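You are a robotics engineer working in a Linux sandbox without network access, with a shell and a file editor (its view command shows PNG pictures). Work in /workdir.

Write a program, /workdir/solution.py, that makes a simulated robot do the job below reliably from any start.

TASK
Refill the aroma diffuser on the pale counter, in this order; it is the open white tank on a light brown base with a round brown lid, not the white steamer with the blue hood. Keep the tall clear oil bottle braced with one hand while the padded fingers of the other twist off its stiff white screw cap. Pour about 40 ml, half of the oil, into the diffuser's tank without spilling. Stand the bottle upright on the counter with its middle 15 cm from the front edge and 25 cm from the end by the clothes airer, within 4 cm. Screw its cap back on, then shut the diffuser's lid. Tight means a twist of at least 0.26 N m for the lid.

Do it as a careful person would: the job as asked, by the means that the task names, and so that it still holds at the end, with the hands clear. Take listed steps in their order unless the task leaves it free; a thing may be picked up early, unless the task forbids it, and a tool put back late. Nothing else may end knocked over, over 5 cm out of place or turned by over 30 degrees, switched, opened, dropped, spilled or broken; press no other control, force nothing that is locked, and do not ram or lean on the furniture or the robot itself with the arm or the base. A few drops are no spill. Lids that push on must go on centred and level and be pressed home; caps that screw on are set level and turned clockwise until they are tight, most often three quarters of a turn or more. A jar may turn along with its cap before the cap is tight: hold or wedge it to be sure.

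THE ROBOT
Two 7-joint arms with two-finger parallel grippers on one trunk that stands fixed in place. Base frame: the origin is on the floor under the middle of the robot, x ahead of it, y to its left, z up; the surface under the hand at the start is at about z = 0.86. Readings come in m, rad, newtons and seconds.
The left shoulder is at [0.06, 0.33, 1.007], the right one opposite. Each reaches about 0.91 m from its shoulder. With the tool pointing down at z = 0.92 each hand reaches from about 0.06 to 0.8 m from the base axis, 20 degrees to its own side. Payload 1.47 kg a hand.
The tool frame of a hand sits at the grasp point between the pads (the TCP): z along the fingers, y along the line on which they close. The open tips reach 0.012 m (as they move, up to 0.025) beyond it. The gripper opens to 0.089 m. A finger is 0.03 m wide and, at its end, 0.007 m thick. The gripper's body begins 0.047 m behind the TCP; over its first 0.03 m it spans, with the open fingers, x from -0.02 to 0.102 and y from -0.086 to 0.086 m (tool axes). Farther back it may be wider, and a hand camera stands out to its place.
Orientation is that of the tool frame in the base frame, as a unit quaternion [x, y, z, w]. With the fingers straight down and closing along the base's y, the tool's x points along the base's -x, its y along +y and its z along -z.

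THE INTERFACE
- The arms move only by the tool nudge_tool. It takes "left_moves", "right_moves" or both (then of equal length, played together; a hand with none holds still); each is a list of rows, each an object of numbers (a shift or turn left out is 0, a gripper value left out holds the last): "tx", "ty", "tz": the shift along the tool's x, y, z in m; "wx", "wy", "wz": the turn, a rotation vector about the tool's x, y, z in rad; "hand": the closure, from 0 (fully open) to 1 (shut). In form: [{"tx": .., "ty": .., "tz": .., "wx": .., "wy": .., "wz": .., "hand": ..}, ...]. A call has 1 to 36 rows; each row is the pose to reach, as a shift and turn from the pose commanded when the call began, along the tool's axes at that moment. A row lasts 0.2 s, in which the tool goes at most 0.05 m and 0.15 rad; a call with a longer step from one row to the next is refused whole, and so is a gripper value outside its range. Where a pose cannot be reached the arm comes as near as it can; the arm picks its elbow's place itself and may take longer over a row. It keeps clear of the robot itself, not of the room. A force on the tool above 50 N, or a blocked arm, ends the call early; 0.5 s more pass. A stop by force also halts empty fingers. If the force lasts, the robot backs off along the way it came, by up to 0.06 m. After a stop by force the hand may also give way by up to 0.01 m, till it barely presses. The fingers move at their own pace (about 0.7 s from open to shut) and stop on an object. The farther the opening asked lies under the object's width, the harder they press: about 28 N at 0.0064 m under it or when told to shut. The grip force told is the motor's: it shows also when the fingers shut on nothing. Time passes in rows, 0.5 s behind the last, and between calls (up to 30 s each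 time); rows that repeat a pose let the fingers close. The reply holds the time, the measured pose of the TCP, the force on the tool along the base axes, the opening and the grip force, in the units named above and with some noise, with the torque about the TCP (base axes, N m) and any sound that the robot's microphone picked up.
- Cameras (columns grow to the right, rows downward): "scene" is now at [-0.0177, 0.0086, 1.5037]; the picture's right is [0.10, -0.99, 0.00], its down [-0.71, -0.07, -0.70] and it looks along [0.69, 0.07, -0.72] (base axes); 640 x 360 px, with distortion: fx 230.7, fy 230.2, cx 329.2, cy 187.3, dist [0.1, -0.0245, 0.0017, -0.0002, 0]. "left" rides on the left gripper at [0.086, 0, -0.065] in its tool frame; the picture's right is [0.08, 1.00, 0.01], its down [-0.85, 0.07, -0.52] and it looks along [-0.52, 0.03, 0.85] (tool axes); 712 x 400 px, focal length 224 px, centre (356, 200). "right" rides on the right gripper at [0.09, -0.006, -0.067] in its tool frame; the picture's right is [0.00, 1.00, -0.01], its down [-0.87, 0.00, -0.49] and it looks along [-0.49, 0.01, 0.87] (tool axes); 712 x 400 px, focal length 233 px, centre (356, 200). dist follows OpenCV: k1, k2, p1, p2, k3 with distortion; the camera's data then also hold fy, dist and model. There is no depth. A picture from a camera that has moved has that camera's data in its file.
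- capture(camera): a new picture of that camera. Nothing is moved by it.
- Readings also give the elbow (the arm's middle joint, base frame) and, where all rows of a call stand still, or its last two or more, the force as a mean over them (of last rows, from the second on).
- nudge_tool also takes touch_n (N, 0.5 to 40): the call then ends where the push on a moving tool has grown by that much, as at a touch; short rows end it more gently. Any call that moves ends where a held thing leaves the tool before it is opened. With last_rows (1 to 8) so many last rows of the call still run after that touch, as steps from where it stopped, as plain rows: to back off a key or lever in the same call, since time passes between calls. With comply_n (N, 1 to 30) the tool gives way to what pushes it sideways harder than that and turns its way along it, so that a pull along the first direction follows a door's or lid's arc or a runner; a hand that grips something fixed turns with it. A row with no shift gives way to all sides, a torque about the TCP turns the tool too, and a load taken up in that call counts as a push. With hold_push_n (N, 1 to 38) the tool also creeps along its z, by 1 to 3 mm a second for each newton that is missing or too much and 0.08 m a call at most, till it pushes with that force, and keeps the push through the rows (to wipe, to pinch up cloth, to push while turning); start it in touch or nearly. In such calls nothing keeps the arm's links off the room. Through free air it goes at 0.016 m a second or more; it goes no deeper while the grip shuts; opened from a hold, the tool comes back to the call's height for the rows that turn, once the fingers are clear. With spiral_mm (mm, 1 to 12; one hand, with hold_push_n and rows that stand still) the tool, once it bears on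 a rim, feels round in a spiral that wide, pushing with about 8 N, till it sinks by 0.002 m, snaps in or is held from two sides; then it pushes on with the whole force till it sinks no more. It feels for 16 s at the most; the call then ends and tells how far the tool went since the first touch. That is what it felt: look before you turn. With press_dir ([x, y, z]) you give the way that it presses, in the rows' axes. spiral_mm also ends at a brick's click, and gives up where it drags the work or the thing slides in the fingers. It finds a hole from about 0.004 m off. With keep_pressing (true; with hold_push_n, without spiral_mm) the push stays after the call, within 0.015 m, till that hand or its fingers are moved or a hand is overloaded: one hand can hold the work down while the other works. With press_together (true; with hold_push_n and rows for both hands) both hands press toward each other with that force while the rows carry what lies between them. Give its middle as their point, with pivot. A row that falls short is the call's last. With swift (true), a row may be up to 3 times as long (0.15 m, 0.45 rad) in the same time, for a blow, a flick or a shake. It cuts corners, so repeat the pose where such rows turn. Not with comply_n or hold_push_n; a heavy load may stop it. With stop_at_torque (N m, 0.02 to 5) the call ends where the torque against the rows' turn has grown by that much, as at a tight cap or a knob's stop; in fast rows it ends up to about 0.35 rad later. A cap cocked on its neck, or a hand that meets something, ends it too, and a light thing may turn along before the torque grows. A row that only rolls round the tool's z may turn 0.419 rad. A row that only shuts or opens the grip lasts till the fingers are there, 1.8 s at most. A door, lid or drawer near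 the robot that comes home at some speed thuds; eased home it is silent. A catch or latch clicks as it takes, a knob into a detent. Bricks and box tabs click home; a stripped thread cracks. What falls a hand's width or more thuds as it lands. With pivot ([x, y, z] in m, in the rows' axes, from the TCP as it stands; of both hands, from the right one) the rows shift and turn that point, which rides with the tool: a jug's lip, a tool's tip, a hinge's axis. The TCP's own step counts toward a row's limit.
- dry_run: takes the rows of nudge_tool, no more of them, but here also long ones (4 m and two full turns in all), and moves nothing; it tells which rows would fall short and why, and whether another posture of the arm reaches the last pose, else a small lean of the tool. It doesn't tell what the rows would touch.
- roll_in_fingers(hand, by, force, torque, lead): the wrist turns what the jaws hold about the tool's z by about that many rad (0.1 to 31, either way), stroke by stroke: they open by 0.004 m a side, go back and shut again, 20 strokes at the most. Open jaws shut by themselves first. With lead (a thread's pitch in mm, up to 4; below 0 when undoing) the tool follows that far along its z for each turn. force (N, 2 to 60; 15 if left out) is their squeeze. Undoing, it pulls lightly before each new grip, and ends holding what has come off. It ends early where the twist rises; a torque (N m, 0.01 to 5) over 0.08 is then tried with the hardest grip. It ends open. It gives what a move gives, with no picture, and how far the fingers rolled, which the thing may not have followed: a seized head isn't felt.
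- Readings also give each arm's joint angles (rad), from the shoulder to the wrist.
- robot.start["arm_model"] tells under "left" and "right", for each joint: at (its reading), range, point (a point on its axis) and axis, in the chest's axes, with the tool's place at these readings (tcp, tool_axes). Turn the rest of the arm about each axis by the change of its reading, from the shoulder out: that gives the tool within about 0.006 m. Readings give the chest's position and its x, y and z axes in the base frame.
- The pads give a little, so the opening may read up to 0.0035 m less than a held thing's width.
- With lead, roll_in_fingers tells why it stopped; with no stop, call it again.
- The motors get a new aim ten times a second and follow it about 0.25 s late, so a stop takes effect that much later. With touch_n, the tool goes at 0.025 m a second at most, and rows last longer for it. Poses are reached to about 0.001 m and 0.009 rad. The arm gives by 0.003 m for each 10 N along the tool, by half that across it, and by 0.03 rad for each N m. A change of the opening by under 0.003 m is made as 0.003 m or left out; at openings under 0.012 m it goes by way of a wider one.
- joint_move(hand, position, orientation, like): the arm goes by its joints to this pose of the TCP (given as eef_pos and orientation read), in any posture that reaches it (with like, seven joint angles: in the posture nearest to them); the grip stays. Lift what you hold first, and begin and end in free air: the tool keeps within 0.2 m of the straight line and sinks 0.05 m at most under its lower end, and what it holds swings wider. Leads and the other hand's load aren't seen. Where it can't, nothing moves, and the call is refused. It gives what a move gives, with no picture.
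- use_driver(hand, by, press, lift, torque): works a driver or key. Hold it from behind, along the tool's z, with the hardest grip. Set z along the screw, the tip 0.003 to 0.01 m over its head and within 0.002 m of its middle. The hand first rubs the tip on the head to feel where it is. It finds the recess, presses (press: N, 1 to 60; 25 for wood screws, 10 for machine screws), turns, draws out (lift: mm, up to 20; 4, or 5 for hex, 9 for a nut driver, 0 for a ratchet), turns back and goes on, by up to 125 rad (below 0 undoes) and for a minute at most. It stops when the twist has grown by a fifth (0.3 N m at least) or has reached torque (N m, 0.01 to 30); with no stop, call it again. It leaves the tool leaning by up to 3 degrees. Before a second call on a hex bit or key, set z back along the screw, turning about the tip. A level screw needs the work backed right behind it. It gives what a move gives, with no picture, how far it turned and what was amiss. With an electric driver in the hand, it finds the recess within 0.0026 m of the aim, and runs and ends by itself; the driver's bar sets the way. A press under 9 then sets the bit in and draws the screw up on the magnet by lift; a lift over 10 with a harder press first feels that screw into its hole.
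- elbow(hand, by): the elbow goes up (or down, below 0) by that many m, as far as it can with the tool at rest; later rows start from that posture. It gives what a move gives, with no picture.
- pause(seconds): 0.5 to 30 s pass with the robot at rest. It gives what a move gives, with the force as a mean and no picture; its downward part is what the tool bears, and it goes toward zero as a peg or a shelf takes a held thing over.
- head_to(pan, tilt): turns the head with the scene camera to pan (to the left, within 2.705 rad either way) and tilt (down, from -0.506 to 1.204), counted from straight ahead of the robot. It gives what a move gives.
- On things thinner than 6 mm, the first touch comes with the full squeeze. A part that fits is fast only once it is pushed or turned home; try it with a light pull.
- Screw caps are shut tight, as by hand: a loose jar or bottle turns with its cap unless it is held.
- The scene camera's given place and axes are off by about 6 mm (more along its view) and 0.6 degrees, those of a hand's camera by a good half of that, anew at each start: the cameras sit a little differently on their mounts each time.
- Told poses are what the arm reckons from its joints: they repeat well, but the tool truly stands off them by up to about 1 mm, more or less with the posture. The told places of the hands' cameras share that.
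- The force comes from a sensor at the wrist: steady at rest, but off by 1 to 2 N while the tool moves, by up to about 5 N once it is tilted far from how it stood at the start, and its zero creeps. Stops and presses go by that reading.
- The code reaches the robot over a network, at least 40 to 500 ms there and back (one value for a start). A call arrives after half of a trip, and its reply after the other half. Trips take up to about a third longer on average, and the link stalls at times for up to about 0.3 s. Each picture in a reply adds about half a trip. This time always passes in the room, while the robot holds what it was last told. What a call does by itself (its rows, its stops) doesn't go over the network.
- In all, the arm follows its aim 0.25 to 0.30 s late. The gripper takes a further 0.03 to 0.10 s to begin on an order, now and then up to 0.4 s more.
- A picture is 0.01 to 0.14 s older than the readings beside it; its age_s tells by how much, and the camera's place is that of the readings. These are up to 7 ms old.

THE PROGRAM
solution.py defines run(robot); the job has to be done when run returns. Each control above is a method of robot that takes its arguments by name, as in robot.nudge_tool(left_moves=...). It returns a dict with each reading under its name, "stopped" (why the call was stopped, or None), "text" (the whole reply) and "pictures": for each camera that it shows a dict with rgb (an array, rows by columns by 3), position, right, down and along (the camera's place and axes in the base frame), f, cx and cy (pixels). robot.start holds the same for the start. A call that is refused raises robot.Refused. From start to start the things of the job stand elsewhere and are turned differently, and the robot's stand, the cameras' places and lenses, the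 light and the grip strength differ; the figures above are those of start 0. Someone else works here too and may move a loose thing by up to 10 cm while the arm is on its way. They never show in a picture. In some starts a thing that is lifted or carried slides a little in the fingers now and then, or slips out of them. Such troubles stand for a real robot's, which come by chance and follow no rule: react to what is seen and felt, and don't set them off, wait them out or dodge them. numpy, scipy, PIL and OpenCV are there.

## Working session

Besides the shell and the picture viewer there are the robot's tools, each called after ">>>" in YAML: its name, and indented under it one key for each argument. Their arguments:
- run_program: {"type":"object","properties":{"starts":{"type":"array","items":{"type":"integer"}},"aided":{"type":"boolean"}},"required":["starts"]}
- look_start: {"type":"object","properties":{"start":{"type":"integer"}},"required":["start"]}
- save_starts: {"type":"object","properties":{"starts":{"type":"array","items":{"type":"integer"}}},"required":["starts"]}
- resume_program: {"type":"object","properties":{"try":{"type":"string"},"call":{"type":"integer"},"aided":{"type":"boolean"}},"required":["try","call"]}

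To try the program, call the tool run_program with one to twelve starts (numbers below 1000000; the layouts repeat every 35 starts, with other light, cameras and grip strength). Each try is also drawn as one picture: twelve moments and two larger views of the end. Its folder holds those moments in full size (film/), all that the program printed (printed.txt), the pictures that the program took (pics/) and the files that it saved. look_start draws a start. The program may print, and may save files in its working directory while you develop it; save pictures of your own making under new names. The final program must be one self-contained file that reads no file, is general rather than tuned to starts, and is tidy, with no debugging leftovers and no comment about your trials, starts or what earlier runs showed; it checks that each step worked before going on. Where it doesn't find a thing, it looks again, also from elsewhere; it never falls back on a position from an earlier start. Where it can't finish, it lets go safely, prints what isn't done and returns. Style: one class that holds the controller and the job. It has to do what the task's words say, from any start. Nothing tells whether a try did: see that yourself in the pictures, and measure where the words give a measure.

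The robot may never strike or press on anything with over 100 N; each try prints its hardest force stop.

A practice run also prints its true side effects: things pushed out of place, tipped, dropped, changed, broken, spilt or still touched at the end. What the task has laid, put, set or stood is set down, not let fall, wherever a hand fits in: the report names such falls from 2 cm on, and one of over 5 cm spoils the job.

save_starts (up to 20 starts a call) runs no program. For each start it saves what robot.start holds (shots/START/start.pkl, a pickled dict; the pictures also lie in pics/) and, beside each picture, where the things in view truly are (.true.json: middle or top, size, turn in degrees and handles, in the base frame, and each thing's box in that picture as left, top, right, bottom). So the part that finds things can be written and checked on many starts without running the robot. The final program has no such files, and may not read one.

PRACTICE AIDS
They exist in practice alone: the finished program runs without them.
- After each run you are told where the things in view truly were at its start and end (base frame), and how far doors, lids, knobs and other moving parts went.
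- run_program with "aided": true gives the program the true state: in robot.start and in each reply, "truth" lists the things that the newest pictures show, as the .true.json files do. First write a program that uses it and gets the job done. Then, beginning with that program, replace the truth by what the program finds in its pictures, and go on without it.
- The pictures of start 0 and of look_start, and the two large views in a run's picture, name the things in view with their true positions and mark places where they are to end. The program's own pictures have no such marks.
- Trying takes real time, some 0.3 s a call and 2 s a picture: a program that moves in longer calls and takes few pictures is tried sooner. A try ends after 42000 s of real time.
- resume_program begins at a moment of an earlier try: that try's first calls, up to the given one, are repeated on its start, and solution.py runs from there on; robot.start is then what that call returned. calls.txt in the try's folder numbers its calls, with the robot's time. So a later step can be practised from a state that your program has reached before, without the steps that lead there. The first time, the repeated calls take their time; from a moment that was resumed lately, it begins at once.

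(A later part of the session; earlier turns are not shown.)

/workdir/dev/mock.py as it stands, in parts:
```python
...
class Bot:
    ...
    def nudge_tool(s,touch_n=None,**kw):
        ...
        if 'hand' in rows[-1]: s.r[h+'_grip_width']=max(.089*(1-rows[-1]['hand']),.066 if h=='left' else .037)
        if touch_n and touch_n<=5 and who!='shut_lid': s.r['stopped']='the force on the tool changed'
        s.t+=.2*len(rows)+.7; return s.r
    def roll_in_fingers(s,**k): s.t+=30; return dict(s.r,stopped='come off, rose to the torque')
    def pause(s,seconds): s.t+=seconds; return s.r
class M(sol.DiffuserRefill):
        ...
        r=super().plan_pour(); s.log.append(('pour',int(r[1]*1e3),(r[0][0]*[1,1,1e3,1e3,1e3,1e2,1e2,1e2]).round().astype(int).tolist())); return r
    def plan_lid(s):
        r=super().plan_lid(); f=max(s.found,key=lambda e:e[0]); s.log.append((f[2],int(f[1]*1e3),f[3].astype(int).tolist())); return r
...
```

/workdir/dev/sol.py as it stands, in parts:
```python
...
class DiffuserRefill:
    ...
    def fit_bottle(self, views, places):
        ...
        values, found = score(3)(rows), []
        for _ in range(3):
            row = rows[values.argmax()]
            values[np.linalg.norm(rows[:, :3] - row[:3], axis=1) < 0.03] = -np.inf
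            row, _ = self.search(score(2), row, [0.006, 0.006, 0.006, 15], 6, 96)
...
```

```bash
cd /workdir/dev && python -c "
from mont import *; from lay import *
J,T=truejob(0); S,L=[J.robot.start['pictures'][c] for c in('scene','left')]
def ray(p,u):
    K=np.array([[p['f'],0,p['cx']],[0,p['f'],p['cy']],[0,0,1]]); x,y=cv2.undistortPoints(np.array([[u]],float),K,p.get('dist'))[0,0]; return p['along']+x*p['right']+y*p['down']
n=np.cross(ray(L,(473,88)),ray(L,(644,395)))
for u in((123,37),(166,186),(203,311)):
    r=ray(S,u); X=S['position']+r*((L['position']-S['position'])@n/(r@n)); print(((X-J.corner)@J.counter_axes).round(2))
for u in((5,168),(100,205),(30,143),(240,243)):
  for uu in(.25,):
    r=ray(S,u); n=J.counter_axes[:,1]; X=S['position']+r*((J.corner+uu*n-S['position'])@n/(r@n)); print(u,((X-J.corner)@J.counter_axes).round(2))
"
python - <<'E'
from ed import *
sub('''self.pointing(USUAL_AZIMUTH[hand], dip))])
''','''self.pointing(USUAL_AZIMUTH[hand], dip))])
        self.raise_elbow(hand)

    def raise_elbow(self, hand):
        self.reading = self.robot.elbow(hand=hand, by=0.3)
''')
sub('''        for _ in range(3):
            self.find_diffuser([self.look(camera) for camera in ("scene", "right")])
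''','''        for _ in range(3):
            self.raise_elbow("left")
            self.find_diffuser([self.look(camera) for camera in ("scene", "right")])
''')
sub('''        self.carry(self.ready_poses(0))
''','''        self.carry(self.ready_poses(0))
        self.raise_elbow("left")
''')
method('plan_lid','''
    def lid_stations(self, hand, axes):
        """The hand's way to the open lid's tab, by a place from which its camera sees the diffuser."""
        behind = self.lid_poses(axes, [self.diffuser[4] + 12])[0][0]
        return [(behind + 0.07 * UP - 0.06 * axes[:, 2] * [1, 1, 0], axes), (behind + 0.035 * UP, axes), (behind, axes)]

    def plan_lid(self):
        """The hand and its axes for pushing the tab: it has room, and it points nearly along the hinge."""
        sides, skews, dips = self.grid([-90, 90], np.arange(-42, 43, 7), np.arange(10, 91, 10)).T
        options = self.pointing(self.diffuser[3] + sides + skews, dips)
        askew = np.abs(options[:, :, 2] @ self.heading(self.diffuser[3])) + np.abs(skews) / 200
        found = []
        for hand in HANDS:
            paths = self.routes(hand, [self.lid_stations(hand, axes) + self.lid_poses(axes, [50, 0]) for axes in options])
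            room = self.rate_paths(hand, paths, HAND_BALLS, self.neighbours, lid=False)
            values = np.minimum(room, 0.025) - 0.03 * askew + 2e-5 * dips
            found.append((values.max(), room[values.argmax()], hand, options[values.argmax()]))
            self.found = getattr(self, "found2", []) + [(*found[-1][:3], np.c_[sides, skews, dips][values.argmax()])]
            self.found2 = self.found
        return max(found, key=lambda entry: entry[0])[1:]
''')
method('shut_lid','''
    def shut_lid(self):
        self.find_diffuser([self.look(camera) for camera in CAMERAS])
        room, hand, axes = self.plan_lid()
        if room < 0:
            raise RuntimeError("the lid is out of reach")
        lookout = self.lid_stations(hand, axes)[0]
        self.follow(hand, [lookout])
        self.find_diffuser([self.look(camera) for camera in HANDS])
        self.grip(hand, 1.0)
        self.follow(hand, self.lid_stations(hand, axes)[1:2])
        if not self.follow(hand, self.lid_poses(axes, np.linspace(self.diffuser[4] + 12, 8, 14)), 0.04, touch=6):
            self.follow(hand, self.lid_poses(axes, [0, -6]), 0.008, touch=5)
        self.follow(hand, [(self.pose(hand)[0] + rise * UP - 0.01 * self.heading(self.diffuser[3]), axes)
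                           for rise in (0.02, 0.12)] + [lookout], 0.1)
        self.grip(hand, 0.0)
        self.go_to_post(hand)
        self.diffuser[4] = 0
        self.find_diffuser([self.look(camera) for camera in CAMERAS])
''')
s=open('mock.py').read()
s=s.replace("    def roll_in_fingers","""    def elbow(s,hand,by):
        J=s.J; lo,hi=np.transpose(s.start['arm_model'][hand]['range']); P=J.pose(hand); P=(P[0][None,None],P[1][None,None])
        for _ in range(40):
            q=np.array(s.r[hand+'_joint angles'])[None]; tool,pt,ln=J.arm_frames(hand,q)
            n=np.linalg.svd(np.concatenate([np.cross(ln,tool[0][:,None]-pt),ln],2)[0].T)[2][-1]; g=np.cross(ln[0,:3],pt[0,3]-pt[0,:3])[:,2]@n[:3]
            q2=q[0]+n*np.clip(g*10,-.1,.1)
            if np.min([q2-lo,hi-q2])<.05: break
            s.r=J.reading=dict(s.r,**{hand+'_joint angles':q2}); J.trace_arm(hand,P); s.r[hand+'_joint angles']=J.dbg[-1][0]
        s.t+=2; return s.r
    def roll_in_fingers""")
open('mock.py','w').write(s)
E
./build.sh; V=1 python mock.py | sed 's/array//g' | tr -s ' ' | cut -c1-150 | grep -v 'plan .* 234\|plan left 5' | uniq -w 16
```

```text
[0.56 0.42 0.42]
[ 0.39  0.45 -0.08]
[ 0.08  0.33 -0.61]
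(5, 168) [0.02 0.25 0.37]
(100, 205) [0.07 0.25 0.21]
(30, 143) [0.07 0.25 0.38]
(240, 243) [ 0.39  0.25 -0.49]
 plan right 5 -44 ('ball', 104, 0, ([-0.16, -0.51, 0.4 ]), ([-1.09, -0.6 , 1.17, 1.7 , 0.55, 1.68, -1.15]))
 take_bottle right -71 ('ball', 104, 10, ([-0.16, -0.48, 0.38]), ([-1.15, -0.72, 1.08, 1.71, 0.68, 1.76, -0.89]))
 plan right 5 8 ('ball', 104, 0, ([-0.12, -0.55, 0.42]), ([-1.16, -0.38, 1.29, 1.66, 0.36, 1.59, -1.1 ]))
 take_bottle right -16 ('ball', 104, 6, ([-0.2 , -0.54, 0.41]), ([-0.86, -0.62, 0.59, 2.05, 0.81, 1.62, -1.54]))
 plan right 5 8 ('ball', 104, 0, ([-0.12, -0.55, 0.42]), ([-1.16, -0.38, 1.29, 1.66, 0.36, 1.59, -1.1 ]))
 take_bottle right -16 ('ball', 104, 6, ([-0.2 , -0.54, 0.41]), ([-0.86, -0.62, 0.59, 2.05, 0.81, 1.62, -1.54]))
 plan right 5 8 ('ball', 104, 0, ([-0.12, -0.55, 0.42]), ([-1.16, -0.38, 1.29, 1.66, 0.36, 1.59, -1.1 ]))
 take_bottle right -16 ('ball', 104, 6, ([-0.2 , -0.54, 0.41]), ([-0.86, -0.62, 0.59, 2.05, 0.81, 1.62, -1.54]))
 plan right 5 8 ('ball', 104, 0, ([-0.12, -0.55, 0.42]), ([-1.16, -0.38, 1.29, 1.66, 0.36, 1.59, -1.1 ]))
 take_bottle right -16 ('ball', 104, 6, ([-0.2 , -0.54, 0.41]), ([-0.86, -0.62, 0.59, 2.05, 0.81, 1.62, -1.54]))
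 plan right 5 8 ('ball', 104, 0, ([-0.12, -0.55, 0.42]), ([-1.16, -0.38, 1.29, 1.66, 0.36, 1.59, -1.1 ]))
 take_bottle right -16 ('ball', 104, 6, ([-0.2 , -0.54, 0.41]), ([-0.86, -0.62, 0.59, 2.05, 0.81, 1.62, -1.54]))
 plan right 5 8 ('ball', 104, 0, ([-0.12, -0.55, 0.42]), ([-1.16, -0.38, 1.29, 1.66, 0.36, 1.59, -1.1 ]))
 take_bottle right -16 ('ball', 104, 6, ([-0.2 , -0.54, 0.41]), ([-0.86, -0.62, 0.59, 2.05, 0.81, 1.62, -1.54]))
 plan right 5 8 ('ball', 104, 0, ([-0.12, -0.55, 0.42]), ([-1.16, -0.38, 1.29, 1.66, 0.36, 1.59, -1.1 ]))
 take_bottle right -16 ('ball', 104, 6, ([-0.2 , -0.54, 0.41]), ([-0.86, -0.62, 0.59, 2.05, 0.81, 1.62, -1.54]))
 plan right 5 8 ('ball', 104, 0, ([-0.12, -0.55, 0.42]), ([-1.16, -0.38, 1.29, 1.66, 0.36, 1.59, -1.1 ]))
 take_bottle right -16 ('ball', 104, 6, ([-0.2 , -0.54, 0.41]), ([-0.86, -0.62, 0.59, 2.05, 0.81, 1.62, -1.54]))
 plan right 5 8 ('ball', 104, 0, ([-0.12, -0.55, 0.42]), ([-1.16, -0.38, 1.29, 1.66, 0.36, 1.59, -1.1 ]))
 take_bottle right -16 ('ball', 104, 6, ([-0.2 , -0.54, 0.41]), ([-0.86, -0.62, 0.59, 2.05, 0.81, 1.62, -1.54]))
 plan right 5 8 ('ball', 104, 0, ([-0.12, -0.55, 0.42]), ([-1.16, -0.38, 1.29, 1.66, 0.36, 1.59, -1.1 ]))
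 take_bottle right -16 ('ball', 104, 6, ([-0.2 , -0.54, 0.41]), ([-0.86, -0.62, 0.59, 2.05, 0.81, 1.62, -1.54]))
 plan right 5 8 ('ball', 104, 0, ([-0.12, -0.55, 0.42]), ([-1.16, -0.38, 1.29, 1.66, 0.36, 1.59, -1.1 ]))
 take_bottle right -16 ('ball', 104, 6, ([-0.2 , -0.54, 0.41]), ([-0.86, -0.62, 0.59, 2.05, 0.81, 1.62, -1.54]))
 plan right 5 8 ('ball', 104, 0, ([-0.12, -0.55, 0.42]), ([-1.16, -0.38, 1.29, 1.66, 0.36, 1.59, -1.1 ]))
 take_bottle right -16 ('ball', 104, 6, ([-0.2 , -0.54, 0.41]), ([-0.86, -0.62, 0.59, 2.05, 0.81, 1.62, -1.54]))
 plan right 5 8 ('ball', 104, 0, ([-0.12, -0.55, 0.42]), ([-1.16, -0.38, 1.29, 1.66, 0.36, 1.59, -1.1 ]))
 take_bottle right -16 ('ball', 104, 6, ([-0.2 , -0.54, 0.41]), ([-0.86, -0.62, 0.59, 2.05, 0.81, 1.62, -1.54]))
 plan right 5 8 ('ball', 104, 0, ([-0.12, -0.55, 0.42]), ([-1.16, -0.38, 1.29, 1.66, 0.36, 1.59, -1.1 ]))
 take_bottle right -16 ('ball', 104, 6, ([-0.2 , -0.54, 0.41]), ([-0.86, -0.62, 0.59, 2.05, 0.81, 1.62, -1.54]))
 plan right 5 8 ('ball', 104, 0, ([-0.12, -0.55, 0.42]), ([-1.16, -0.38, 1.29, 1.66, 0.36, 1.59, -1.1 ]))
 take_bottle right -16 ('ball', 104, 6, ([-0.2 , -0.54, 0.41]), ([-0.86, -0.62, 0.59, 2.05, 0.81, 1.62, -1.54]))
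 plan right 5 8 ('ball', 104, 0, ([-0.12, -0.55, 0.42]), ([-1.16, -0.38, 1.29, 1.66, 0.36, 1.59, -1.1 ]))
 take_bottle right -16 ('ball', 104, 6, ([-0.2 , -0.54, 0.41]), ([-0.86, -0.62, 0.59, 2.05, 0.81, 1.62, -1.54]))
 plan right 5 8 ('ball', 104, 0, ([-0.12, -0.55, 0.42]), ([-1.16, -0.38, 1.29, 1.66, 0.36, 1.59, -1.1 ]))
 take_bottle right -16 ('ball', 104, 6, ([-0.2 , -0.54, 0.41]), ([-0.86, -0.62, 0.59, 2.05, 0.81, 1.62, -1.54]))
 plan right 5 8 ('ball', 104, 0, ([-0.12, -0.55, 0.42]), ([-1.16, -0.38, 1.29, 1.66, 0.36, 1.59, -1.1 ]))
 take_bottle right -16 ('ball', 104, 6, ([-0.2 , -0.54, 0.41]), ([-0.86, -0.62, 0.59, 2.05, 0.81, 1.62, -1.54]))
 plan right 5 8 ('ball', 104, 0, ([-0.12, -0.55, 0.42]), ([-1.16, -0.38, 1.29, 1.66, 0.36, 1.59, -1.1 ]))
 take_bottle right -16 ('ball', 104, 6, ([-0.2 , -0.54, 0.41]), ([-0.86, -0.62, 0.59, 2.05, 0.81, 1.62, -1.54]))
 plan right 5 8 ('ball', 104, 0, ([-0.12, -0.55, 0.42]), ([-1.16, -0.38, 1.29, 1.66, 0.36, 1.59, -1.1 ]))
 take_bottle right -16 ('ball', 104, 6, ([-0.2 , -0.54, 0.41]), ([-0.86, -0.62, 0.59, 2.05, 0.81, 1.62, -1.54]))
 plan right 5 8 ('ball', 104, 0, ([-0.12, -0.55, 0.42]), ([-1.16, -0.38, 1.29, 1.66, 0.36, 1.59, -1.1 ]))
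 take_bottle right -16 ('ball', 104, 6, ([-0.2 , -0.54, 0.41]), ([-0.86, -0.62, 0.59, 2.05, 0.81, 1.62, -1.54]))
 plan right 5 8 ('ball', 104, 0, ([-0.12, -0.55, 0.42]), ([-1.16, -0.38, 1.29, 1.66, 0.36, 1.59, -1.1 ]))
 take_bottle right -16 ('ball', 104, 6, ([-0.2 , -0.54, 0.41]), ([-0.86, -0.62, 0.59, 2.05, 0.81, 1.62, -1.54]))
 plan right 5 8 ('ball', 104, 0, ([-0.12, -0.55, 0.42]), ([-1.16, -0.38, 1.29, 1.66, 0.36, 1.59, -1.1 ]))
 take_bottle right -16 ('ball', 104, 6, ([-0.2 , -0.54, 0.41]), ([-0.86, -0.62, 0.59, 2.05, 0.81, 1.62, -1.54]))
0 489 [56, -89] [('reset',[4.0,-4.0],44),('reset',[-0.0,-0.0],0),('reset',[-0.0,-0.0],0),('reset',[-0.0,-0.0],0),('reset',[-0.0,-0.0],0),('reset',[-0.
 plan right 5 -96 ('spare', 0, 1, ([-0.13, 0.5 , 1.16, 1.19, -0.46, 1.72, -0.31]))
 screw_cap_on right -62 ('ball', 104, 12, ([-0.16, -0.51, 0.37]), ([-1.43, -0.64, 1.82, 1.14, 0.63, 1.78, -0.63]))
1 226 [14, 18, 3, 21, 0, -77, 20] [('reset',[-8.0,-4.0],-19),('pour',22,[-1,-90,42,0,12,0,0,0]),('left',20,[-90,42,50])]
 screw_cap_on right -52 ('ball', 104, 11, ([-0.16, -0.52, 0.36]), ([-1.55, -0.62, 2.05, 1.02, 0.57, 1.74, -0.51]))
2 204 [40, 18, 25, 20, 0, -70, 21] [('pour',20,[-13,-90,45,0,12,0,0,0]),('left',26,[-90,0,10])]
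 plan right 5 -259 ('spare', 0, 1, ([-1.28, -0.22, 1.75, 1.51, 0.23, 1.55, -0.74]))
 screw_cap_on right -92 ('ball', 104, 12, ([-0.15, -0.52, 0.36]), ([-1.29, -0.74, 1.68, 1.13, 0.77, 1.82, -0.55]))
 shut_lid left -8 ('ball', 4, 7, ([ 0.4 , -0.14, 0.48]), ([-0.97, 0.29, 1.25, 1.6 , 0.12, 1.09, -0.88]))
4 225 [48, 18, 2, 4, 1, -109, -8] [('reset',[-4.0,0.0],-36),('pour',22,[-21,-90,42,0,12,0,0,0]),('left',15,[90,-42,60])]
 plan right 5 -19 ('spare', 0, 1, ([-0.67, 0.25, 1.36, 1.54, -0.24, 1.55, -0.53]))
 plan right 105 -25 ('spare', 0, 1, ([-2.39, -0.35, 3.05, 1.18, 0.03, 1.61, -0.54]))
 take_bottle right -193 ('spare', 6, 13, ([-2.86, 0.47, 3.05, 2.13, 0.39, 1.23, -1.07]))
 plan right 5 -25 ('spare', 0, 1, ([-2.39, -0.35, 3.05, 1.18, 0.03, 1.61, -0.54]))
 plan right 105 0 ('spare', 0, 1, ([-2.44, -0.51, 3.05, 0.94, 0.04, 1.69, -0.59]))
 take_bottle right -231 ('spare', 5, 13, ([-2.8 , 0.44, 3.05, 2.14, 0.5 , 1.11, -1.08]))
 plan right 5 -4 ('spare', 0, 1, ([-2.41, -0.71, 3.05, 0.61, 0.06, 1.82, -0.54]))
 plan right 105 0 ('spare', 0, 1, ([-2.44, -0.51, 3.05, 0.94, 0.04, 1.69, -0.59]))
 take_bottle right -204 ('spare', 5, 14, ([-2.81, 0.41, 3.05, 2.13, 0.56, 1.07, -1.13]))
 plan right 5 -4 ('spare', 0, 1, ([-2.41, -0.71, 3.05, 0.61, 0.06, 1.82, -0.54]))
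 plan right 105 0 ('spare', 0, 1, ([-2.44, -0.51, 3.05, 0.94, 0.04, 1.69, -0.59]))
 take_bottle right -196 ('spare', 5, 14, ([-2.81, 0.41, 3.05, 2.13, 0.56, 1.07, -1.13]))
 plan right 5 -4 ('spare', 0, 1, ([-2.41, -0.71, 3.05, 0.61, 0.06, 1.82, -0.54]))
 plan right 105 0 ('spare', 0, 1, ([-2.44, -0.51, 3.05, 0.94, 0.04, 1.69, -0.59]))
 take_bottle right -196 ('spare', 5, 14, ([-2.81, 0.41, 3.05, 2.13, 0.56, 1.07, -1.13]))
 plan right 5 -4 ('spare', 0, 1, ([-2.41, -0.71, 3.05, 0.61, 0.06, 1.82, -0.54]))
 plan right 105 0 ('spare', 0, 1, ([-2.44, -0.51, 3.05, 0.94, 0.04, 1.69, -0.59]))
 take_bottle right -196 ('spare', 5, 14, ([-2.81, 0.41, 3.05, 2.13, 0.56, 1.07, -1.13]))
 plan right 5 -4 ('spare', 0, 1, ([-2.41, -0.71, 3.05, 0.61, 0.06, 1.82, -0.54]))
 plan right 105 0 ('spare', 0, 1, ([-2.44, -0.51, 3.05, 0.94, 0.04, 1.69, -0.59]))
 take_bottle right -196 ('spare', 5, 14, ([-2.81, 0.41, 3.05, 2.13, 0.56, 1.07, -1.13]))
 plan right 5 -4 ('spare', 0, 1, ([-2.41, -0.71, 3.05, 0.61, 0.06, 1.82, -0.54]))
 plan right 105 0 ('spare', 0, 1, ([-2.44, -0.51, 3.05, 0.94, 0.04, 1.69, -0.59]))
 take_bottle right -196 ('spare', 5, 14, ([-2.81, 0.41, 3.05, 2.13, 0.56, 1.07, -1.13]))
 plan right 5 -4 ('spare', 0, 1, ([-2.41, -0.71, 3.05, 0.61, 0.06, 1.82, -0.54]))
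 plan right 105 0 ('spare', 0, 1, ([-2.44, -0.51, 3.05, 0.94, 0.04, 1.69, -0.59]))
 take_bottle right -196 ('spare', 5, 14, ([-2.81, 0.41, 3.05, 2.13, 0.56, 1.07, -1.13]))
 plan right 5 -4 ('spare', 0, 1, ([-2.41, -0.71, 3.05, 0.61, 0.06, 1.82, -0.54]))
 plan right 105 0 ('spare', 0, 1, ([-2.44, -0.51, 3.05, 0.94, 0.04, 1.69, -0.59]))
 take_bottle right -196 ('spare', 5, 14, ([-2.81, 0.41, 3.05, 2.13, 0.56, 1.07, -1.13]))
 plan right 5 -4 ('spare', 0, 1, ([-2.41, -0.71, 3.05, 0.61, 0.06, 1.82, -0.54]))
 plan right 105 0 ('spare', 0, 1, ([-2.44, -0.51, 3.05, 0.94, 0.04, 1.69, -0.59]))
 take_bottle right -196 ('spare', 5, 14, ([-2.81, 0.41, 3.05, 2.13, 0.56, 1.07, -1.13]))
 plan right 5 -4 ('spare', 0, 1, ([-2.41, -0.71, 3.05, 0.61, 0.06, 1.82, -0.54]))
 plan right 105 0 ('spare', 0, 1, ([-2.44, -0.51, 3.05, 0.94, 0.04, 1.69, -0.59]))
 take_bottle right -196 ('spare', 5, 14, ([-2.81, 0.41, 3.05, 2.13, 0.56, 1.07, -1.13]))
 plan right 5 -4 ('spare', 0, 1, ([-2.41, -0.71, 3.05, 0.61, 0.06, 1.82, -0.54]))
 plan right 105 0 ('spare', 0, 1, ([-2.44, -0.51, 3.05, 0.94, 0.04, 1.69, -0.59]))
 take_bottle right -196 ('spare', 5, 14, ([-2.81, 0.41, 3.05, 2.13, 0.56, 1.07, -1.13]))
 plan right 5 -4 ('spare', 0, 1, ([-2.41, -0.71, 3.05, 0.61, 0.06, 1.82, -0.54]))
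 plan right 105 0 ('spare', 0, 1, ([-2.44, -0.51, 3.05, 0.94, 0.04, 1.69, -0.59]))
 take_bottle right -196 ('spare', 5, 14, ([-2.81, 0.41, 3.05, 2.13, 0.56, 1.07, -1.13]))
 plan right 5 -4 ('spare', 0, 1, ([-2.41, -0.71, 3.05, 0.61, 0.06, 1.82, -0.54]))
 plan right 105 0 ('spare', 0, 1, ([-2.44, -0.51, 3.05, 0.94, 0.04, 1.69, -0.59]))
 take_bottle right -196 ('spare', 5, 14, ([-2.81, 0.41, 3.05, 2.13, 0.56, 1.07, -1.13]))
 plan right 5 -4 ('spare', 0, 1, ([-2.41, -0.71, 3.05, 0.61, 0.06, 1.82, -0.54]))
 plan right 105 0 ('spare', 0, 1, ([-2.44, -0.51, 3.05, 0.94, 0.04, 1.69, -0.59]))
 take_bottle right -196 ('spare', 5, 14, ([-2.81, 0.41, 3.05, 2.13, 0.56, 1.07, -1.13]))
 plan right 5 -4 ('spare', 0, 1, ([-2.41, -0.71, 3.05, 0.61, 0.06, 1.82, -0.54]))
 plan right 105 0 ('spare', 0, 1, ([-2.44, -0.51, 3.05, 0.94, 0.04, 1.69, -0.59]))
 take_bottle right -196 ('spare', 5, 14, ([-2.81, 0.41, 3.05, 2.13, 0.56, 1.07, -1.13]))
 plan right 5 -4 ('spare', 0, 1, ([-2.41, -0.71, 3.05, 0.61, 0.06, 1.82, -0.54]))
 plan right 105 0 ('spare', 0, 1, ([-2.44, -0.51, 3.05, 0.94, 0.04, 1.69, -0.59]))
 take_bottle right -196 ('spare', 5, 14, ([-2.81, 0.41, 3.05, 2.13, 0.56, 1.07, -1.13]))
 plan right 5 -4 ('spare', 0, 1, ([-2.41, -0.71, 3.05, 0.61, 0.06, 1.82, -0.54]))
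 plan right 105 0 ('spare', 0, 1, ([-2.44, -0.51, 3.05, 0.94, 0.04, 1.69, -0.59]))
 take_bottle right -196 ('spare', 5, 14, ([-2.81, 0.41, 3.05, 2.13, 0.56, 1.07, -1.13]))
 plan right 5 -4 ('spare', 0, 1, ([-2.41, -0.71, 3.05, 0.61, 0.06, 1.82, -0.54]))
 plan right 105 0 ('spare', 0, 1, ([-2.44, -0.51, 3.05, 0.94, 0.04, 1.69, -0.59]))
 take_bottle right -196 ('spare', 5, 14, ([-2.81, 0.41, 3.05, 2.13, 0.56, 1.07, -1.13]))
 plan right 5 -4 ('spare', 0, 1, ([-2.41, -0.71, 3.05, 0.61, 0.06, 1.82, -0.54]))
 plan right 105 0 ('spare', 0, 1, ([-2.44, -0.51, 3.05, 0.94, 0.04, 1.69, -0.59]))
 take_bottle right -196 ('spare', 5, 14, ([-2.81, 0.41, 3.05, 2.13, 0.56, 1.07, -1.13]))
 plan right 5 -4 ('spare', 0, 1, ([-2.41, -0.71, 3.05, 0.61, 0.06, 1.82, -0.54]))
 plan right 105 0 ('spare', 0, 1, ([-2.44, -0.51, 3.05, 0.94, 0.04, 1.69, -0.59]))
 take_bottle right -196 ('spare', 5, 14, ([-2.81, 0.41, 3.05, 2.13, 0.56, 1.07, -1.13]))
 plan right 5 -4 ('spare', 0, 1, ([-2.41, -0.71, 3.05, 0.61, 0.06, 1.82, -0.54]))
 plan right 105 0 ('spare', 0, 1, ([-2.44, -0.51, 3.05, 0.94, 0.04, 1.69, -0.59]))
 take_bottle right -196 ('spare', 5, 14, ([-2.81, 0.41, 3.05, 2.13, 0.56, 1.07, -1.13]))
5 495 [56, -231] [('reset',[-4.0,-0.0],16),('reset',[4.0,12.0],0),('reset',[4.0,4.0],0),('reset',[-0.0,-0.0],0),('reset',[-0.0,-0.0],0),('reset',[-0.0
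 unscrew_cap right -13 ('ball', 104, 7, ([-0.2 , -0.55, 0.41]), ([-0.81, -0.59, 0.73, 1.98, 0.73, 1.55, -1.37]))
 screw_cap_on right -109 ('ball', 104, 13, ([-0.18, -0.46, 0.35]), ([-1.13, -0.86, 1.32, 1.4 , 0.88, 1.88, -0.82]))
 shut_lid left -4 ('ball', 4, 10, ([ 0.4 , -0.17, 0.48]), ([-0.3 , 0.43, 0.83, 1.39, 0.06, 0.85, -0.6 ]))
6 205 [50, 18, -13, 21, 1, -123, -4] [('pour',22,[-11,-90,42,0,12,0,0,0]),('left',11,[90,-35,50])]
 screw_cap_on right -44 ('ball', 104, 12, ([-0.16, -0.52, 0.38]), ([-1.55, -0.6 , 1.98, 1.13, 0.55, 1.72, -0.63]))
 shut_lid right -8 ('ball', 104, 10, ([-0.14, -0.55, 0.4 ]), ([-1.64, -0.52, 1.77, 1.37, 0.49, 1.06, 0.09]))
7 227 [59, 18, 33, 14, 0, -57, -8] [('reset',[-0.0,-0.0],-37),('pour',15,[10,-52,100,0,12,0,0,0]),('right',2,[-90,-28,60])]
 screw_cap_on right -65 ('ball', 104, 13, ([-0.2 , -0.46, 0.38]), ([-1.18, -0.62, 1.57, 1.38, 0.63, 1.73, -0.73]))
8 195 [33, 18, 11, 21, 1, -77] [('reset',[-4.0,-0.0],-38),('pour',21,[36,-19,42,0,12,0,0,0]),('right',-6,[-90,-7,50]),'thelidisoutofreach']
 screw_cap_on right -69 ('ball', 104, 12, ([-0.14, -0.52, 0.36]), ([-1.45, -0.67, 1.9 , 1.05, 0.65, 1.78, -0.53]))
 shut_lid right -280 ('spare', 6, 18, ([-2.34, -0.91, 2.52, 0.61, 0.2 , 1.25, 0.62]))
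9 202 [13, 18, 15, 19, 0, -84, -280] [('pour',21,[-16,-70,42,0,12,0,0,0]),('right',1,[90,0,60])]
 screw_cap_on right -48 ('ball', 104, 12, ([-0.18, -0.49, 0.38]), ([-1.51, -0.59, 1.97, 1.15, 0.55, 1.72, -0.61]))
10 203 [11, 16, 42, 18, 0, -59, 37] [('pour',20,[-23,-90,43,0,12,0,0,0]),('right',30,[90,28,50])]
 unscrew_cap right -10 ('ball', 104, 7, ([-0.21, -0.57, 0.41]), ([-0.76, -0.59, 0.74, 1.97, 0.73, 1.53, -1.31]))
 screw_cap_on right -105 ('ball', 104, 13, ([-0.18, -0.47, 0.35]), ([-1.14, -0.83, 1.38, 1.33, 0.86, 1.87, -0.74]))
11 172 [57, 18, -10, 21, 0, -124] [('pour',21,[3,0,42,0,12,0,0,0]),('right',0,[-90,35,60]),'thelidisoutofreach']
 screw_cap_on right -54 ('ball', 104, 12, ([-0.15, -0.51, 0.36]), ([-1.58, -0.65, 2.08, 0.97, 0.57, 1.78, -0.49]))
12 225 [6, 18, 22, 21, 1, -68, 26] [('reset',[-0.0,-0.0],-34),('pour',21,[0,-90,42,0,12,0,0,0]),('left',37,[-90,0,20])]
 plan right 5 -65 ('ball', 104, 0, ([-0.17, -0.5 , 0.39]), ([-1.08, -0.71, 1.01, 1.83, 0.6 , 1.71, -1.33]))
 plan right 105 7 ('ball', 104, 0, ([-0.13, -0.56, 0.43]), ([-1.07, -0.44, 0.93, 1.85, 0.35, 1.57, -1.41]))
 take_bottle right -85 ('ball', 104, 11, ([-0.16, -0.48, 0.38]), ([-1.19, -0.8 , 1.01, 1.79, 0.67, 1.8 , -1.07]))
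 plan right 5 -19 ('ball', 104, 0, ([-0.13, -0.54, 0.42]), ([-1.14, -0.51, 1.1 , 1.78, 0.45, 1.61, -1.3 ]))
< truncated lines 159-329 >
...lan right 105 0 ('spare', 0, 1, ([-2.78, -0.56, 3.05, 0.85, 0.05, 1.73, -0.92]))
 take_bottle right -52 ('spare', 7, 14, ([-2.83, 0.14, 3.05, 1.81, 0.37, 1.24, -1.07]))
 plan right 5 -1 ('spare', 0, 1, ([-2.58, -0.67, 3.05, 0.67, 0.05, 1.8 , -0.71]))
 plan right 105 0 ('spare', 0, 1, ([-2.78, -0.56, 3.05, 0.85, 0.05, 1.73, -0.92]))
 take_bottle right -52 ('spare', 7, 14, ([-2.83, 0.14, 3.05, 1.81, 0.37, 1.24, -1.07]))
 plan right 5 -1 ('spare', 0, 1, ([-2.58, -0.67, 3.05, 0.67, 0.05, 1.8 , -0.71]))
 plan right 105 0 ('spare', 0, 1, ([-2.78, -0.56, 3.05, 0.85, 0.05, 1.73, -0.92]))
 take_bottle right -52 ('spare', 7, 14, ([-2.83, 0.14, 3.05, 1.81, 0.37, 1.24, -1.07]))
 plan right 5 -1 ('spare', 0, 1, ([-2.58, -0.67, 3.05, 0.67, 0.05, 1.8 , -0.71]))
 plan right 105 0 ('spare', 0, 1, ([-2.78, -0.56, 3.05, 0.85, 0.05, 1.73, -0.92]))
 take_bottle right -52 ('spare', 7, 14, ([-2.83, 0.14, 3.05, 1.81, 0.37, 1.24, -1.07]))
 plan right 5 -1 ('spare', 0, 1, ([-2.58, -0.67, 3.05, 0.67, 0.05, 1.8 , -0.71]))
 plan right 105 0 ('spare', 0, 1, ([-2.78, -0.56, 3.05, 0.85, 0.05, 1.73, -0.92]))
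 take_bottle right -52 ('spare', 7, 14, ([-2.83, 0.14, 3.05, 1.81, 0.37, 1.24, -1.07]))
 plan right 5 -1 ('spare', 0, 1, ([-2.58, -0.67, 3.05, 0.67, 0.05, 1.8 , -0.71]))
 plan right 105 0 ('spare', 0, 1, ([-2.78, -0.56, 3.05, 0.85, 0.05, 1.73, -0.92]))
 take_bottle right -52 ('spare', 7, 14, ([-2.83, 0.14, 3.05, 1.81, 0.37, 1.24, -1.07]))
 plan right 5 -1 ('spare', 0, 1, ([-2.58, -0.67, 3.05, 0.67, 0.05, 1.8 , -0.71]))
 plan right 105 0 ('spare', 0, 1, ([-2.78, -0.56, 3.05, 0.85, 0.05, 1.73, -0.92]))
 take_bottle right -52 ('spare', 7, 14, ([-2.83, 0.14, 3.05, 1.81, 0.37, 1.24, -1.07]))
 plan right 5 -1 ('spare', 0, 1, ([-2.58, -0.67, 3.05, 0.67, 0.05, 1.8 , -0.71]))
 plan right 105 0 ('spare', 0, 1, ([-2.78, -0.56, 3.05, 0.85, 0.05, 1.73, -0.92]))
 take_bottle right -52 ('spare', 7, 14, ([-2.83, 0.14, 3.05, 1.81, 0.37, 1.24, -1.07]))
 plan right 5 -1 ('spare', 0, 1, ([-2.58, -0.67, 3.05, 0.67, 0.05, 1.8 , -0.71]))
 plan right 105 0 ('spare', 0, 1, ([-2.78, -0.56, 3.05, 0.85, 0.05, 1.73, -0.92]))
 take_bottle right -52 ('spare', 7, 14, ([-2.83, 0.14, 3.05, 1.81, 0.37, 1.24, -1.07]))
 plan right 5 -1 ('spare', 0, 1, ([-2.58, -0.67, 3.05, 0.67, 0.05, 1.8 , -0.71]))
 plan right 105 0 ('spare', 0, 1, ([-2.78, -0.56, 3.05, 0.85, 0.05, 1.73, -0.92]))
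 take_bottle right -52 ('spare', 7, 14, ([-2.83, 0.14, 3.05, 1.81, 0.37, 1.24, -1.07]))
 plan right 5 -1 ('spare', 0, 1, ([-2.58, -0.67, 3.05, 0.67, 0.05, 1.8 , -0.71]))
 plan right 105 0 ('spare', 0, 1, ([-2.78, -0.56, 3.05, 0.85, 0.05, 1.73, -0.92]))
 take_bottle right -52 ('spare', 7, 14, ([-2.83, 0.14, 3.05, 1.81, 0.37, 1.24, -1.07]))
 plan right 5 -1 ('spare', 0, 1, ([-2.58, -0.67, 3.05, 0.67, 0.05, 1.8 , -0.71]))
 plan right 105 0 ('spare', 0, 1, ([-2.78, -0.56, 3.05, 0.85, 0.05, 1.73, -0.92]))
 take_bottle right -52 ('spare', 7, 14, ([-2.83, 0.14, 3.05, 1.81, 0.37, 1.24, -1.07]))
 plan right 5 -1 ('spare', 0, 1, ([-2.58, -0.67, 3.05, 0.67, 0.05, 1.8 , -0.71]))
 plan right 105 0 ('spare', 0, 1, ([-2.78, -0.56, 3.05, 0.85, 0.05, 1.73, -0.92]))
 take_bottle right -52 ('spare', 7, 14, ([-2.83, 0.14, 3.05, 1.81, 0.37, 1.24, -1.07]))
 plan right 5 -1 ('spare', 0, 1, ([-2.58, -0.67, 3.05, 0.67, 0.05, 1.8 , -0.71]))
 plan right 105 0 ('spare', 0, 1, ([-2.78, -0.56, 3.05, 0.85, 0.05, 1.73, -0.92]))
 take_bottle right -52 ('spare', 7, 14, ([-2.83, 0.14, 3.05, 1.81, 0.37, 1.24, -1.07]))
 plan right 5 -1 ('spare', 0, 1, ([-2.58, -0.67, 3.05, 0.67, 0.05, 1.8 , -0.71]))
 plan right 105 0 ('spare', 0, 1, ([-2.78, -0.56, 3.05, 0.85, 0.05, 1.73, -0.92]))
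 take_bottle right -52 ('spare', 7, 14, ([-2.83, 0.14, 3.05, 1.81, 0.37, 1.24, -1.07]))
 plan right 5 -1 ('spare', 0, 1, ([-2.58, -0.67, 3.05, 0.67, 0.05, 1.8 , -0.71]))
 plan right 105 0 ('spare', 0, 1, ([-2.78, -0.56, 3.05, 0.85, 0.05, 1.73, -0.92]))
 take_bottle right -52 ('spare', 7, 14, ([-2.83, 0.14, 3.05, 1.81, 0.37, 1.24, -1.07]))
 plan right 5 -1 ('spare', 0, 1, ([-2.58, -0.67, 3.05, 0.67, 0.05, 1.8 , -0.71]))
 plan right 105 0 ('spare', 0, 1, ([-2.78, -0.56, 3.05, 0.85, 0.05, 1.73, -0.92]))
 take_bottle right -52 ('spare', 7, 14, ([-2.83, 0.14, 3.05, 1.81, 0.37, 1.24, -1.07]))
20 498 [59, -161] [('reset',[-4.0,0.0],27),('reset',[4.0,12.0],0),('reset',[4.0,0.0],0),('reset',[4.0,-4.0],0),('reset',[-0.0,-0.0],0),('reset',[-0.0,
 plan right 5 3 ('ball', 104, 0, ([-0.16, -0.53, 0.42]), ([-1.12, -0.38, 1.34, 1.63, 0.37, 1.6 , -1.01]))
 screw_cap_on right -93 ('ball', 104, 12, ([-0.2 , -0.44, 0.36]), ([-1.16, -0.78, 1.32, 1.48, 0.78, 1.81, -0.93]))
21 230 [41, 6, 14, 21, 1, -108, 6] [('reset',[4.0,-8.0],-42),('pour',20,[48,-16,43,0,12,0,1,-2]),('right',22,[-90,14,50])]
 plan right 5 -44 ('ball', 104, 0, ([-0.11, -0.55, 0.39]), ([-1.35, -0.56, 1.63, 1.35, 0.57, 1.73, -0.84]))
 take_bottle right -53 ('ball', 104, 11, ([-0.11, -0.53, 0.38]), ([-1.38, -0.63, 1.56, 1.3 , 0.65, 1.8 , -0.75]))
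22 489 [7, -72] [('reset',[4.0,-12.0],14),('reset',[-0.0,-0.0],0),('reset',[-0.0,-0.0],0),('reset',[-0.0,-0.0],0),('reset',[-0.0,-0.0],0),('reset',[-0
 plan right 5 -41 ('spare', 0, 1, ([-0.47, 0.34, 1.31, 1.44, -0.33, 1.61, -0.41]))
 screw_cap_on right -84 ('ball', 103, 12, ([-0.12, -0.43, 0.41]), ([-1.15, -0.68, 1.58, 1.32, 0.7 , 1.76, -0.63]))
24 226 [4, 18, 14, 15, 0, -102, 26] [('reset',[-4.0,0.0],-22),('pour',20,[19,-89,43,0,12,0,0,0]),('left',25,[-90,-21,40])]
 plan right 5 2 ('ball', 104, 0, ([-0.16, -0.52, 0.41]), ([-1.03, -0.43, 1.06, 1.74, 0.37, 1.62, -1.22]))
 take_bottle right -2 ('ball', 104, 7, ([-0.2 , -0.52, 0.41]), ([-0.88, -0.54, 0.61, 1.95, 0.66, 1.65, -1.6 ]))
 screw_cap_on right -108 ('ball', 104, 12, ([-0.2 , -0.41, 0.34]), ([-1.11, -0.89, 1.18, 1.53, 0.86, 1.9 , -0.99]))
26 227 [54, -2, 8, 21, 1, -120, 26] [('reset',[4.0,-0.0],-13),('pour',22,[13,-90,42,0,12,0,0,0]),('right',31,[90,28,30])]
 take_bottle right -4 ('ball', 104, 7, ([-0.2 , -0.53, 0.41]), ([-0.91, -0.54, 0.65, 1.95, 0.67, 1.59, -1.37]))
 screw_cap_on right -96 ('ball', 104, 12, ([-0.2 , -0.44, 0.35]), ([-1.17, -0.81, 1.28, 1.48, 0.8 , 1.84, -0.95]))
27 194 [28, -4, 3, 20, 0, -112] [('reset',[0.0,0.0],20),('pour',20,[-9,-90,45,0,12,0,0,0]),('left',-5,[-90,0,40]),'thelidisoutofreach']
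 go_to_post left -6 ('ball', 106, 24, ([0.02, 0.16, 0.26]), ([ 1.08, -1.06, -0.85, 2.64, 0.57, 0.77, -1.48]))
 plan right 5 -131 ('spare', 0, 1, ([-0.43, 0.36, 1.23, 1.41, -0.35, 1.61, -0.44]))
 plan right 105 -28 ('spare', 0, 1, ([-2.38, -0.49, 3.05, 0.95, 0.04, 1.7 , -0.53]))
 take_bottle right -175 ('spare', 7, 13, ([-2.78, 0.34, 3.05, 1.98, 0.27, 1.3 , -0.97]))
 plan right 5 -28 ('spare', 0, 1, ([-2.38, -0.49, 3.05, 0.95, 0.04, 1.7 , -0.53]))
 plan right 105 -13 ('spare', 0, 1, ([-2.48, -0.53, 3.05, 0.89, 0.04, 1.73, -0.62]))
 take_bottle right -185 ('spare', 6, 15, ([-2.88, 0.41, 3.05, 2.09, 0.52, 1.17, -1.15]))
 plan right 5 -13 ('spare', 0, 1, ([-2.48, -0.53, 3.05, 0.89, 0.04, 1.73, -0.62]))
 plan right 105 0 ('spare', 0, 1, ([-2.58, -0.62, 3.05, 0.74, 0.05, 1.79, -0.71]))
 take_bottle right -127 ('spare', 6, 14, ([-2.87, 0.3 , 3.05, 1.98, 0.47, 1.2 , -1.13]))
 plan right 5 -13 ('spare', 0, 1, ([-2.48, -0.53, 3.05, 0.89, 0.04, 1.73, -0.62]))
 plan right 105 0 ('spare', 0, 1, ([-2.58, -0.62, 3.05, 0.74, 0.05, 1.79, -0.71]))
 take_bottle right -105 ('spare', 7, 14, ([-2.76, 0.19, 3.05, 1.86, 0.34, 1.22, -0.99]))
 plan right 5 -13 ('spare', 0, 1, ([-2.48, -0.53, 3.05, 0.89, 0.04, 1.73, -0.62]))
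 plan right 105 0 ('spare', 0, 1, ([-2.58, -0.62, 3.05, 0.74, 0.05, 1.79, -0.71]))
 take_bottle right -105 ('spare', 7, 14, ([-2.76, 0.19, 3.05, 1.86, 0.34, 1.22, -0.99]))
 plan right 5 -13 ('spare', 0, 1, ([-2.48, -0.53, 3.05, 0.89, 0.04, 1.73, -0.62]))
 plan right 105 0 ('spare', 0, 1, ([-2.58, -0.62, 3.05, 0.74, 0.05, 1.79, -0.71]))
 take_bottle right -105 ('spare', 7, 14, ([-2.76, 0.19, 3.05, 1.86, 0.34, 1.22, -0.99]))
 plan right 5 -13 ('spare', 0, 1, ([-2.48, -0.53, 3.05, 0.89, 0.04, 1.73, -0.62]))
 plan right 105 0 ('spare', 0, 1, ([-2.58, -0.62, 3.05, 0.74, 0.05, 1.79, -0.71]))
 take_bottle right -105 ('spare', 7, 14, ([-2.76, 0.19, 3.05, 1.86, 0.34, 1.22, -0.99]))
 plan right 5 -13 ('spare', 0, 1, ([-2.48, -0.53, 3.05, 0.89, 0.04, 1.73, -0.62]))
 plan right 105 0 ('spare', 0, 1, ([-2.58, -0.62, 3.05, 0.74, 0.05, 1.79, -0.71]))
 take_bottle right -105 ('spare', 7, 14, ([-2.76, 0.19, 3.05, 1.86, 0.34, 1.22, -0.99]))
 plan right 5 -13 ('spare', 0, 1, ([-2.48, -0.53, 3.05, 0.89, 0.04, 1.73, -0.62]))
 plan right 105 0 ('spare', 0, 1, ([-2.58, -0.62, 3.05, 0.74, 0.05, 1.79, -0.71]))
 take_bottle right -105 ('spare', 7, 14, ([-2.76, 0.19, 3.05, 1.86, 0.34, 1.22, -0.99]))
 plan right 5 -13 ('spare', 0, 1, ([-2.48, -0.53, 3.05, 0.89, 0.04, 1.73, -0.62]))
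 plan right 105 0 ('spare', 0, 1, ([-2.58, -0.62, 3.05, 0.74, 0.05, 1.79, -0.71]))
 take_bottle right -105 ('spare', 7, 14, ([-2.76, 0.19, 3.05, 1.86, 0.34, 1.22, -0.99]))
 plan right 5 -13 ('spare', 0, 1, ([-2.48, -0.53, 3.05, 0.89, 0.04, 1.73, -0.62]))
 plan right 105 0 ('spare', 0, 1, ([-2.58, -0.62, 3.05, 0.74, 0.05, 1.79, -0.71]))
 take_bottle right -105 ('spare', 7, 14, ([-2.76, 0.19, 3.05, 1.86, 0.34, 1.22, -0.99]))
 plan right 5 -13 ('spare', 0, 1, ([-2.48, -0.53, 3.05, 0.89, 0.04, 1.73, -0.62]))
 plan right 105 0 ('spare', 0, 1, ([-2.58, -0.62, 3.05, 0.74, 0.05, 1.79, -0.71]))
 take_bottle right -105 ('spare', 7, 14, ([-2.76, 0.19, 3.05, 1.86, 0.34, 1.22, -0.99]))
 plan right 5 -13 ('spare', 0, 1, ([-2.48, -0.53, 3.05, 0.89, 0.04, 1.73, -0.62]))
 plan right 105 0 ('spare', 0, 1, ([-2.58, -0.62, 3.05, 0.74, 0.05, 1.79, -0.71]))
 take_bottle right -105 ('spare', 7, 14, ([-2.76, 0.19, 3.05, 1.86, 0.34, 1.22, -0.99]))
 plan right 5 -13 ('spare', 0, 1, ([-2.48, -0.53, 3.05, 0.89, 0.04, 1.73, -0.62]))
 plan right 105 0 ('spare', 0, 1, ([-2.58, -0.62, 3.05, 0.74, 0.05, 1.79, -0.71]))
 take_bottle right -105 ('spare', 7, 14, ([-2.76, 0.19, 3.05, 1.86, 0.34, 1.22, -0.99]))
 plan right 5 -13 ('spare', 0, 1, ([-2.48, -0.53, 3.05, 0.89, 0.04, 1.73, -0.62]))
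 plan right 105 0 ('spare', 0, 1, ([-2.58, -0.62, 3.05, 0.74, 0.05, 1.79, -0.71]))
 take_bottle right -105 ('spare', 7, 14, ([-2.76, 0.19, 3.05, 1.86, 0.34, 1.22, -0.99]))
 plan right 5 -13 ('spare', 0, 1, ([-2.48, -0.53, 3.05, 0.89, 0.04, 1.73, -0.62]))
 plan right 105 0 ('spare', 0, 1, ([-2.58, -0.62, 3.05, 0.74, 0.05, 1.79, -0.71]))
 take_bottle right -105 ('spare', 7, 14, ([-2.76, 0.19, 3.05, 1.86, 0.34, 1.22, -0.99]))
 plan right 5 -13 ('spare', 0, 1, ([-2.48, -0.53, 3.05, 0.89, 0.04, 1.73, -0.62]))
 plan right 105 0 ('spare', 0, 1, ([-2.58, -0.62, 3.05, 0.74, 0.05, 1.79, -0.71]))
 take_bottle right -105 ('spare', 7, 14, ([-2.76, 0.19, 3.05, 1.86, 0.34, 1.22, -0.99]))
 plan right 5 -13 ('spare', 0, 1, ([-2.48, -0.53, 3.05, 0.89, 0.04, 1.73, -0.62]))
 plan right 105 0 ('spare', 0, 1, ([-2.58, -0.62, 3.05, 0.74, 0.05, 1.79, -0.71]))
 take_bottle right -105 ('spare', 7, 14, ([-2.76, 0.19, 3.05, 1.86, 0.34, 1.22, -0.99]))
 plan right 5 -13 ('spare', 0, 1, ([-2.48, -0.53, 3.05, 0.89, 0.04, 1.73, -0.62]))
 plan right 105 0 ('spare', 0, 1, ([-2.58, -0.62, 3.05, 0.74, 0.05, 1.79, -0.71]))
 take_bottle right -105 ('spare', 7, 14, ([-2.76, 0.19, 3.05, 1.86, 0.34, 1.22, -0.99]))
 plan right 5 -13 ('spare', 0, 1, ([-2.48, -0.53, 3.05, 0.89, 0.04, 1.73, -0.62]))
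 plan right 105 0 ('spare', 0, 1, ([-2.58, -0.62, 3.05, 0.74, 0.05, 1.79, -0.71]))
 take_bottle right -105 ('spare', 7, 14, ([-2.76, 0.19, 3.05, 1.86, 0.34, 1.22, -0.99]))
 plan right 5 -13 ('spare', 0, 1, ([-2.48, -0.53, 3.05, 0.89, 0.04, 1.73, -0.62]))
 plan right 105 0 ('spare', 0, 1, ([-2.58, -0.62, 3.05, 0.74, 0.05, 1.79, -0.71]))
 take_bottle right -105 ('spare', 7, 14, ([-2.76, 0.19, 3.05, 1.86, 0.34, 1.22, -0.99]))
 plan right 5 -13 ('spare', 0, 1, ([-2.48, -0.53, 3.05, 0.89, 0.04, 1.73, -0.62]))
 plan right 105 0 ('spare', 0, 1, ([-2.58, -0.62, 3.05, 0.74, 0.05, 1.79, -0.71]))
 take_bottle right -105 ('spare', 7, 14, ([-2.76, 0.19, 3.05, 1.86, 0.34, 1.22, -0.99]))
 plan right 5 -13 ('spare', 0, 1, ([-2.48, -0.53, 3.05, 0.89, 0.04, 1.73, -0.62]))
 plan right 105 0 ('spare', 0, 1, ([-2.58, -0.62, 3.05, 0.74, 0.05, 1.79, -0.71]))
 take_bottle right -105 ('spare', 7, 14, ([-2.76, 0.19, 3.05, 1.86, 0.34, 1.22, -0.99]))
28 500 [-6, -185] [('reset',[-4.0,0.0],-6),('reset',[4.0,12.0],0),('reset',[4.0,-4.0],0),('reset',[-0.0,-0.0],0),('reset',[-0.0,-0.0],0),('reset',[-0.
 plan right 5 2 ('ball', 104, 0, ([-0.13, -0.54, 0.43]), ([-1.24, -0.38, 1.5 , 1.58, 0.37, 1.58, -0.96]))
 take_bottle right -27 ('ball', 104, 7, ([-0.21, -0.53, 0.41]), ([-0.86, -0.63, 0.78, 1.98, 0.78, 1.54, -1.24]))
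 unscrew_cap right -6 ('ball', 104, 7, ([-0.21, -0.55, 0.42]), ([-0.82, -0.56, 0.67, 2.02, 0.69, 1.54, -1.45]))
 screw_cap_on right -105 ('ball', 104, 12, ([-0.19, -0.45, 0.36]), ([-1.13, -0.84, 1.32, 1.47, 0.84, 1.83, -0.88]))
 shut_lid right -4 ('ball', 104, 9, ([-0.21, -0.55, 0.42]), ([-0.88, -0.58, 0.46, 2.25, 1.26, 1.66, -1.78]))
29 229 [56, -34, -6, 21, 1, -117, -4] [('reset',[0.0,-8.0],20),('pour',20,[40,-11,42,0,12,0,0,0]),('right',11,[-90,28,50])]
 plan right 5 -34 ('ball', 104, 0, ([-0.16, -0.5 , 0.4 ]), ([-1.08, -0.57, 1.05, 1.77, 0.49, 1.67, -1.28]))
 take_bottle right -45 ('ball', 104, 9, ([-0.17, -0.49, 0.4 ]), ([-1.06, -0.65, 0.9 , 1.84, 0.62, 1.69, -1.26]))
 unscrew_cap right -15 ('ball', 104, 6, ([-0.19, -0.52, 0.41]), ([-0.92, -0.6 , 0.58, 2.04, 0.79, 1.64, -1.61]))
 screw_cap_on right -121 ('ball', 104, 12, ([-0.2 , -0.41, 0.33]), ([-1.12, -0.97, 1.13, 1.54, 0.93, 1.94, -1.01]))
30 193 [56, -61, -15, 19, 0, -131] [('reset',[4.0,-0.0],18),('pour',20,[-4,-54,92,0,12,0,1,0]),('right',-13,[-90,21,60]),'thelidisoutofreach']
 plan right 5 -106 ('spare', 0, 1, ([-0.64, 0.22, 1.34, 1.51, -0.21, 1.58, -0.53]))
 screw_cap_on right -73 ('ball', 104, 12, ([-0.14, -0.52, 0.36]), ([-1.42, -0.71, 1.72, 1.12, 0.73, 1.82, -0.66]))
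31 225 [27, 18, 2, 20, 1, -94, 12] [('reset',[-4.0,-0.0],-16),('pour',20,[-11,-90,42,0,12,0,0,0]),('right',34,[90,0,50])]
 screw_cap_on right -62 ('ball', 104, 13, ([-0.19, -0.48, 0.38]), ([-1.26, -0.6 , 1.68, 1.3 , 0.6 , 1.73, -0.66]))
32 206 [43, 18, 28, 19, 0, -72, 15] [('pour',19,[-8,-90,44,0,12,0,0,0]),('left',13,[-90,14,40])]
 screw_cap_on right -90 ('ball', 104, 12, ([-0.19, -0.47, 0.37]), ([-1.18, -0.75, 1.45, 1.38, 0.76, 1.79, -0.78]))
 shut_lid left -7 ('ball', 102, 7, ([-0.04, 0.17, 0.23]), ([-1.75, 1.52, 2.02, 2.63, -0.3 , 0.65, -0.85]))
33 200 [18, 18, 3, 10, 0, -104, -7] [('pour',21,[-48,0,42,0,12,0,2,3]),('left',36,[90,0,50])]
 plan right 5 -210 ('spare', 0, 1, ([-0.25, 0.42, 1.21, 1.35, -0.41, 1.65, -0.31]))
 screw_cap_on right -62 ('ball', 104, 12, ([-0.14, -0.52, 0.36]), ([-1.49, -0.68, 1.85, 1.07, 0.66, 1.79, -0.62]))
 shut_lid left -5 ('ball', 3, 22, ([ 0.44, -0.19, 0.2 ]), ([-0.1 , 0.88, 0.74, 1.21, 1.64, -0.06, -2.2 ]))
34 223 [55, 18, 11, 17, 0, -80, -5] [('reset',[-4.0,-4.0],-25),('pour',17,[-46,35,100,0,12,0,0,1]),('left',2,[90,35,20])]
```

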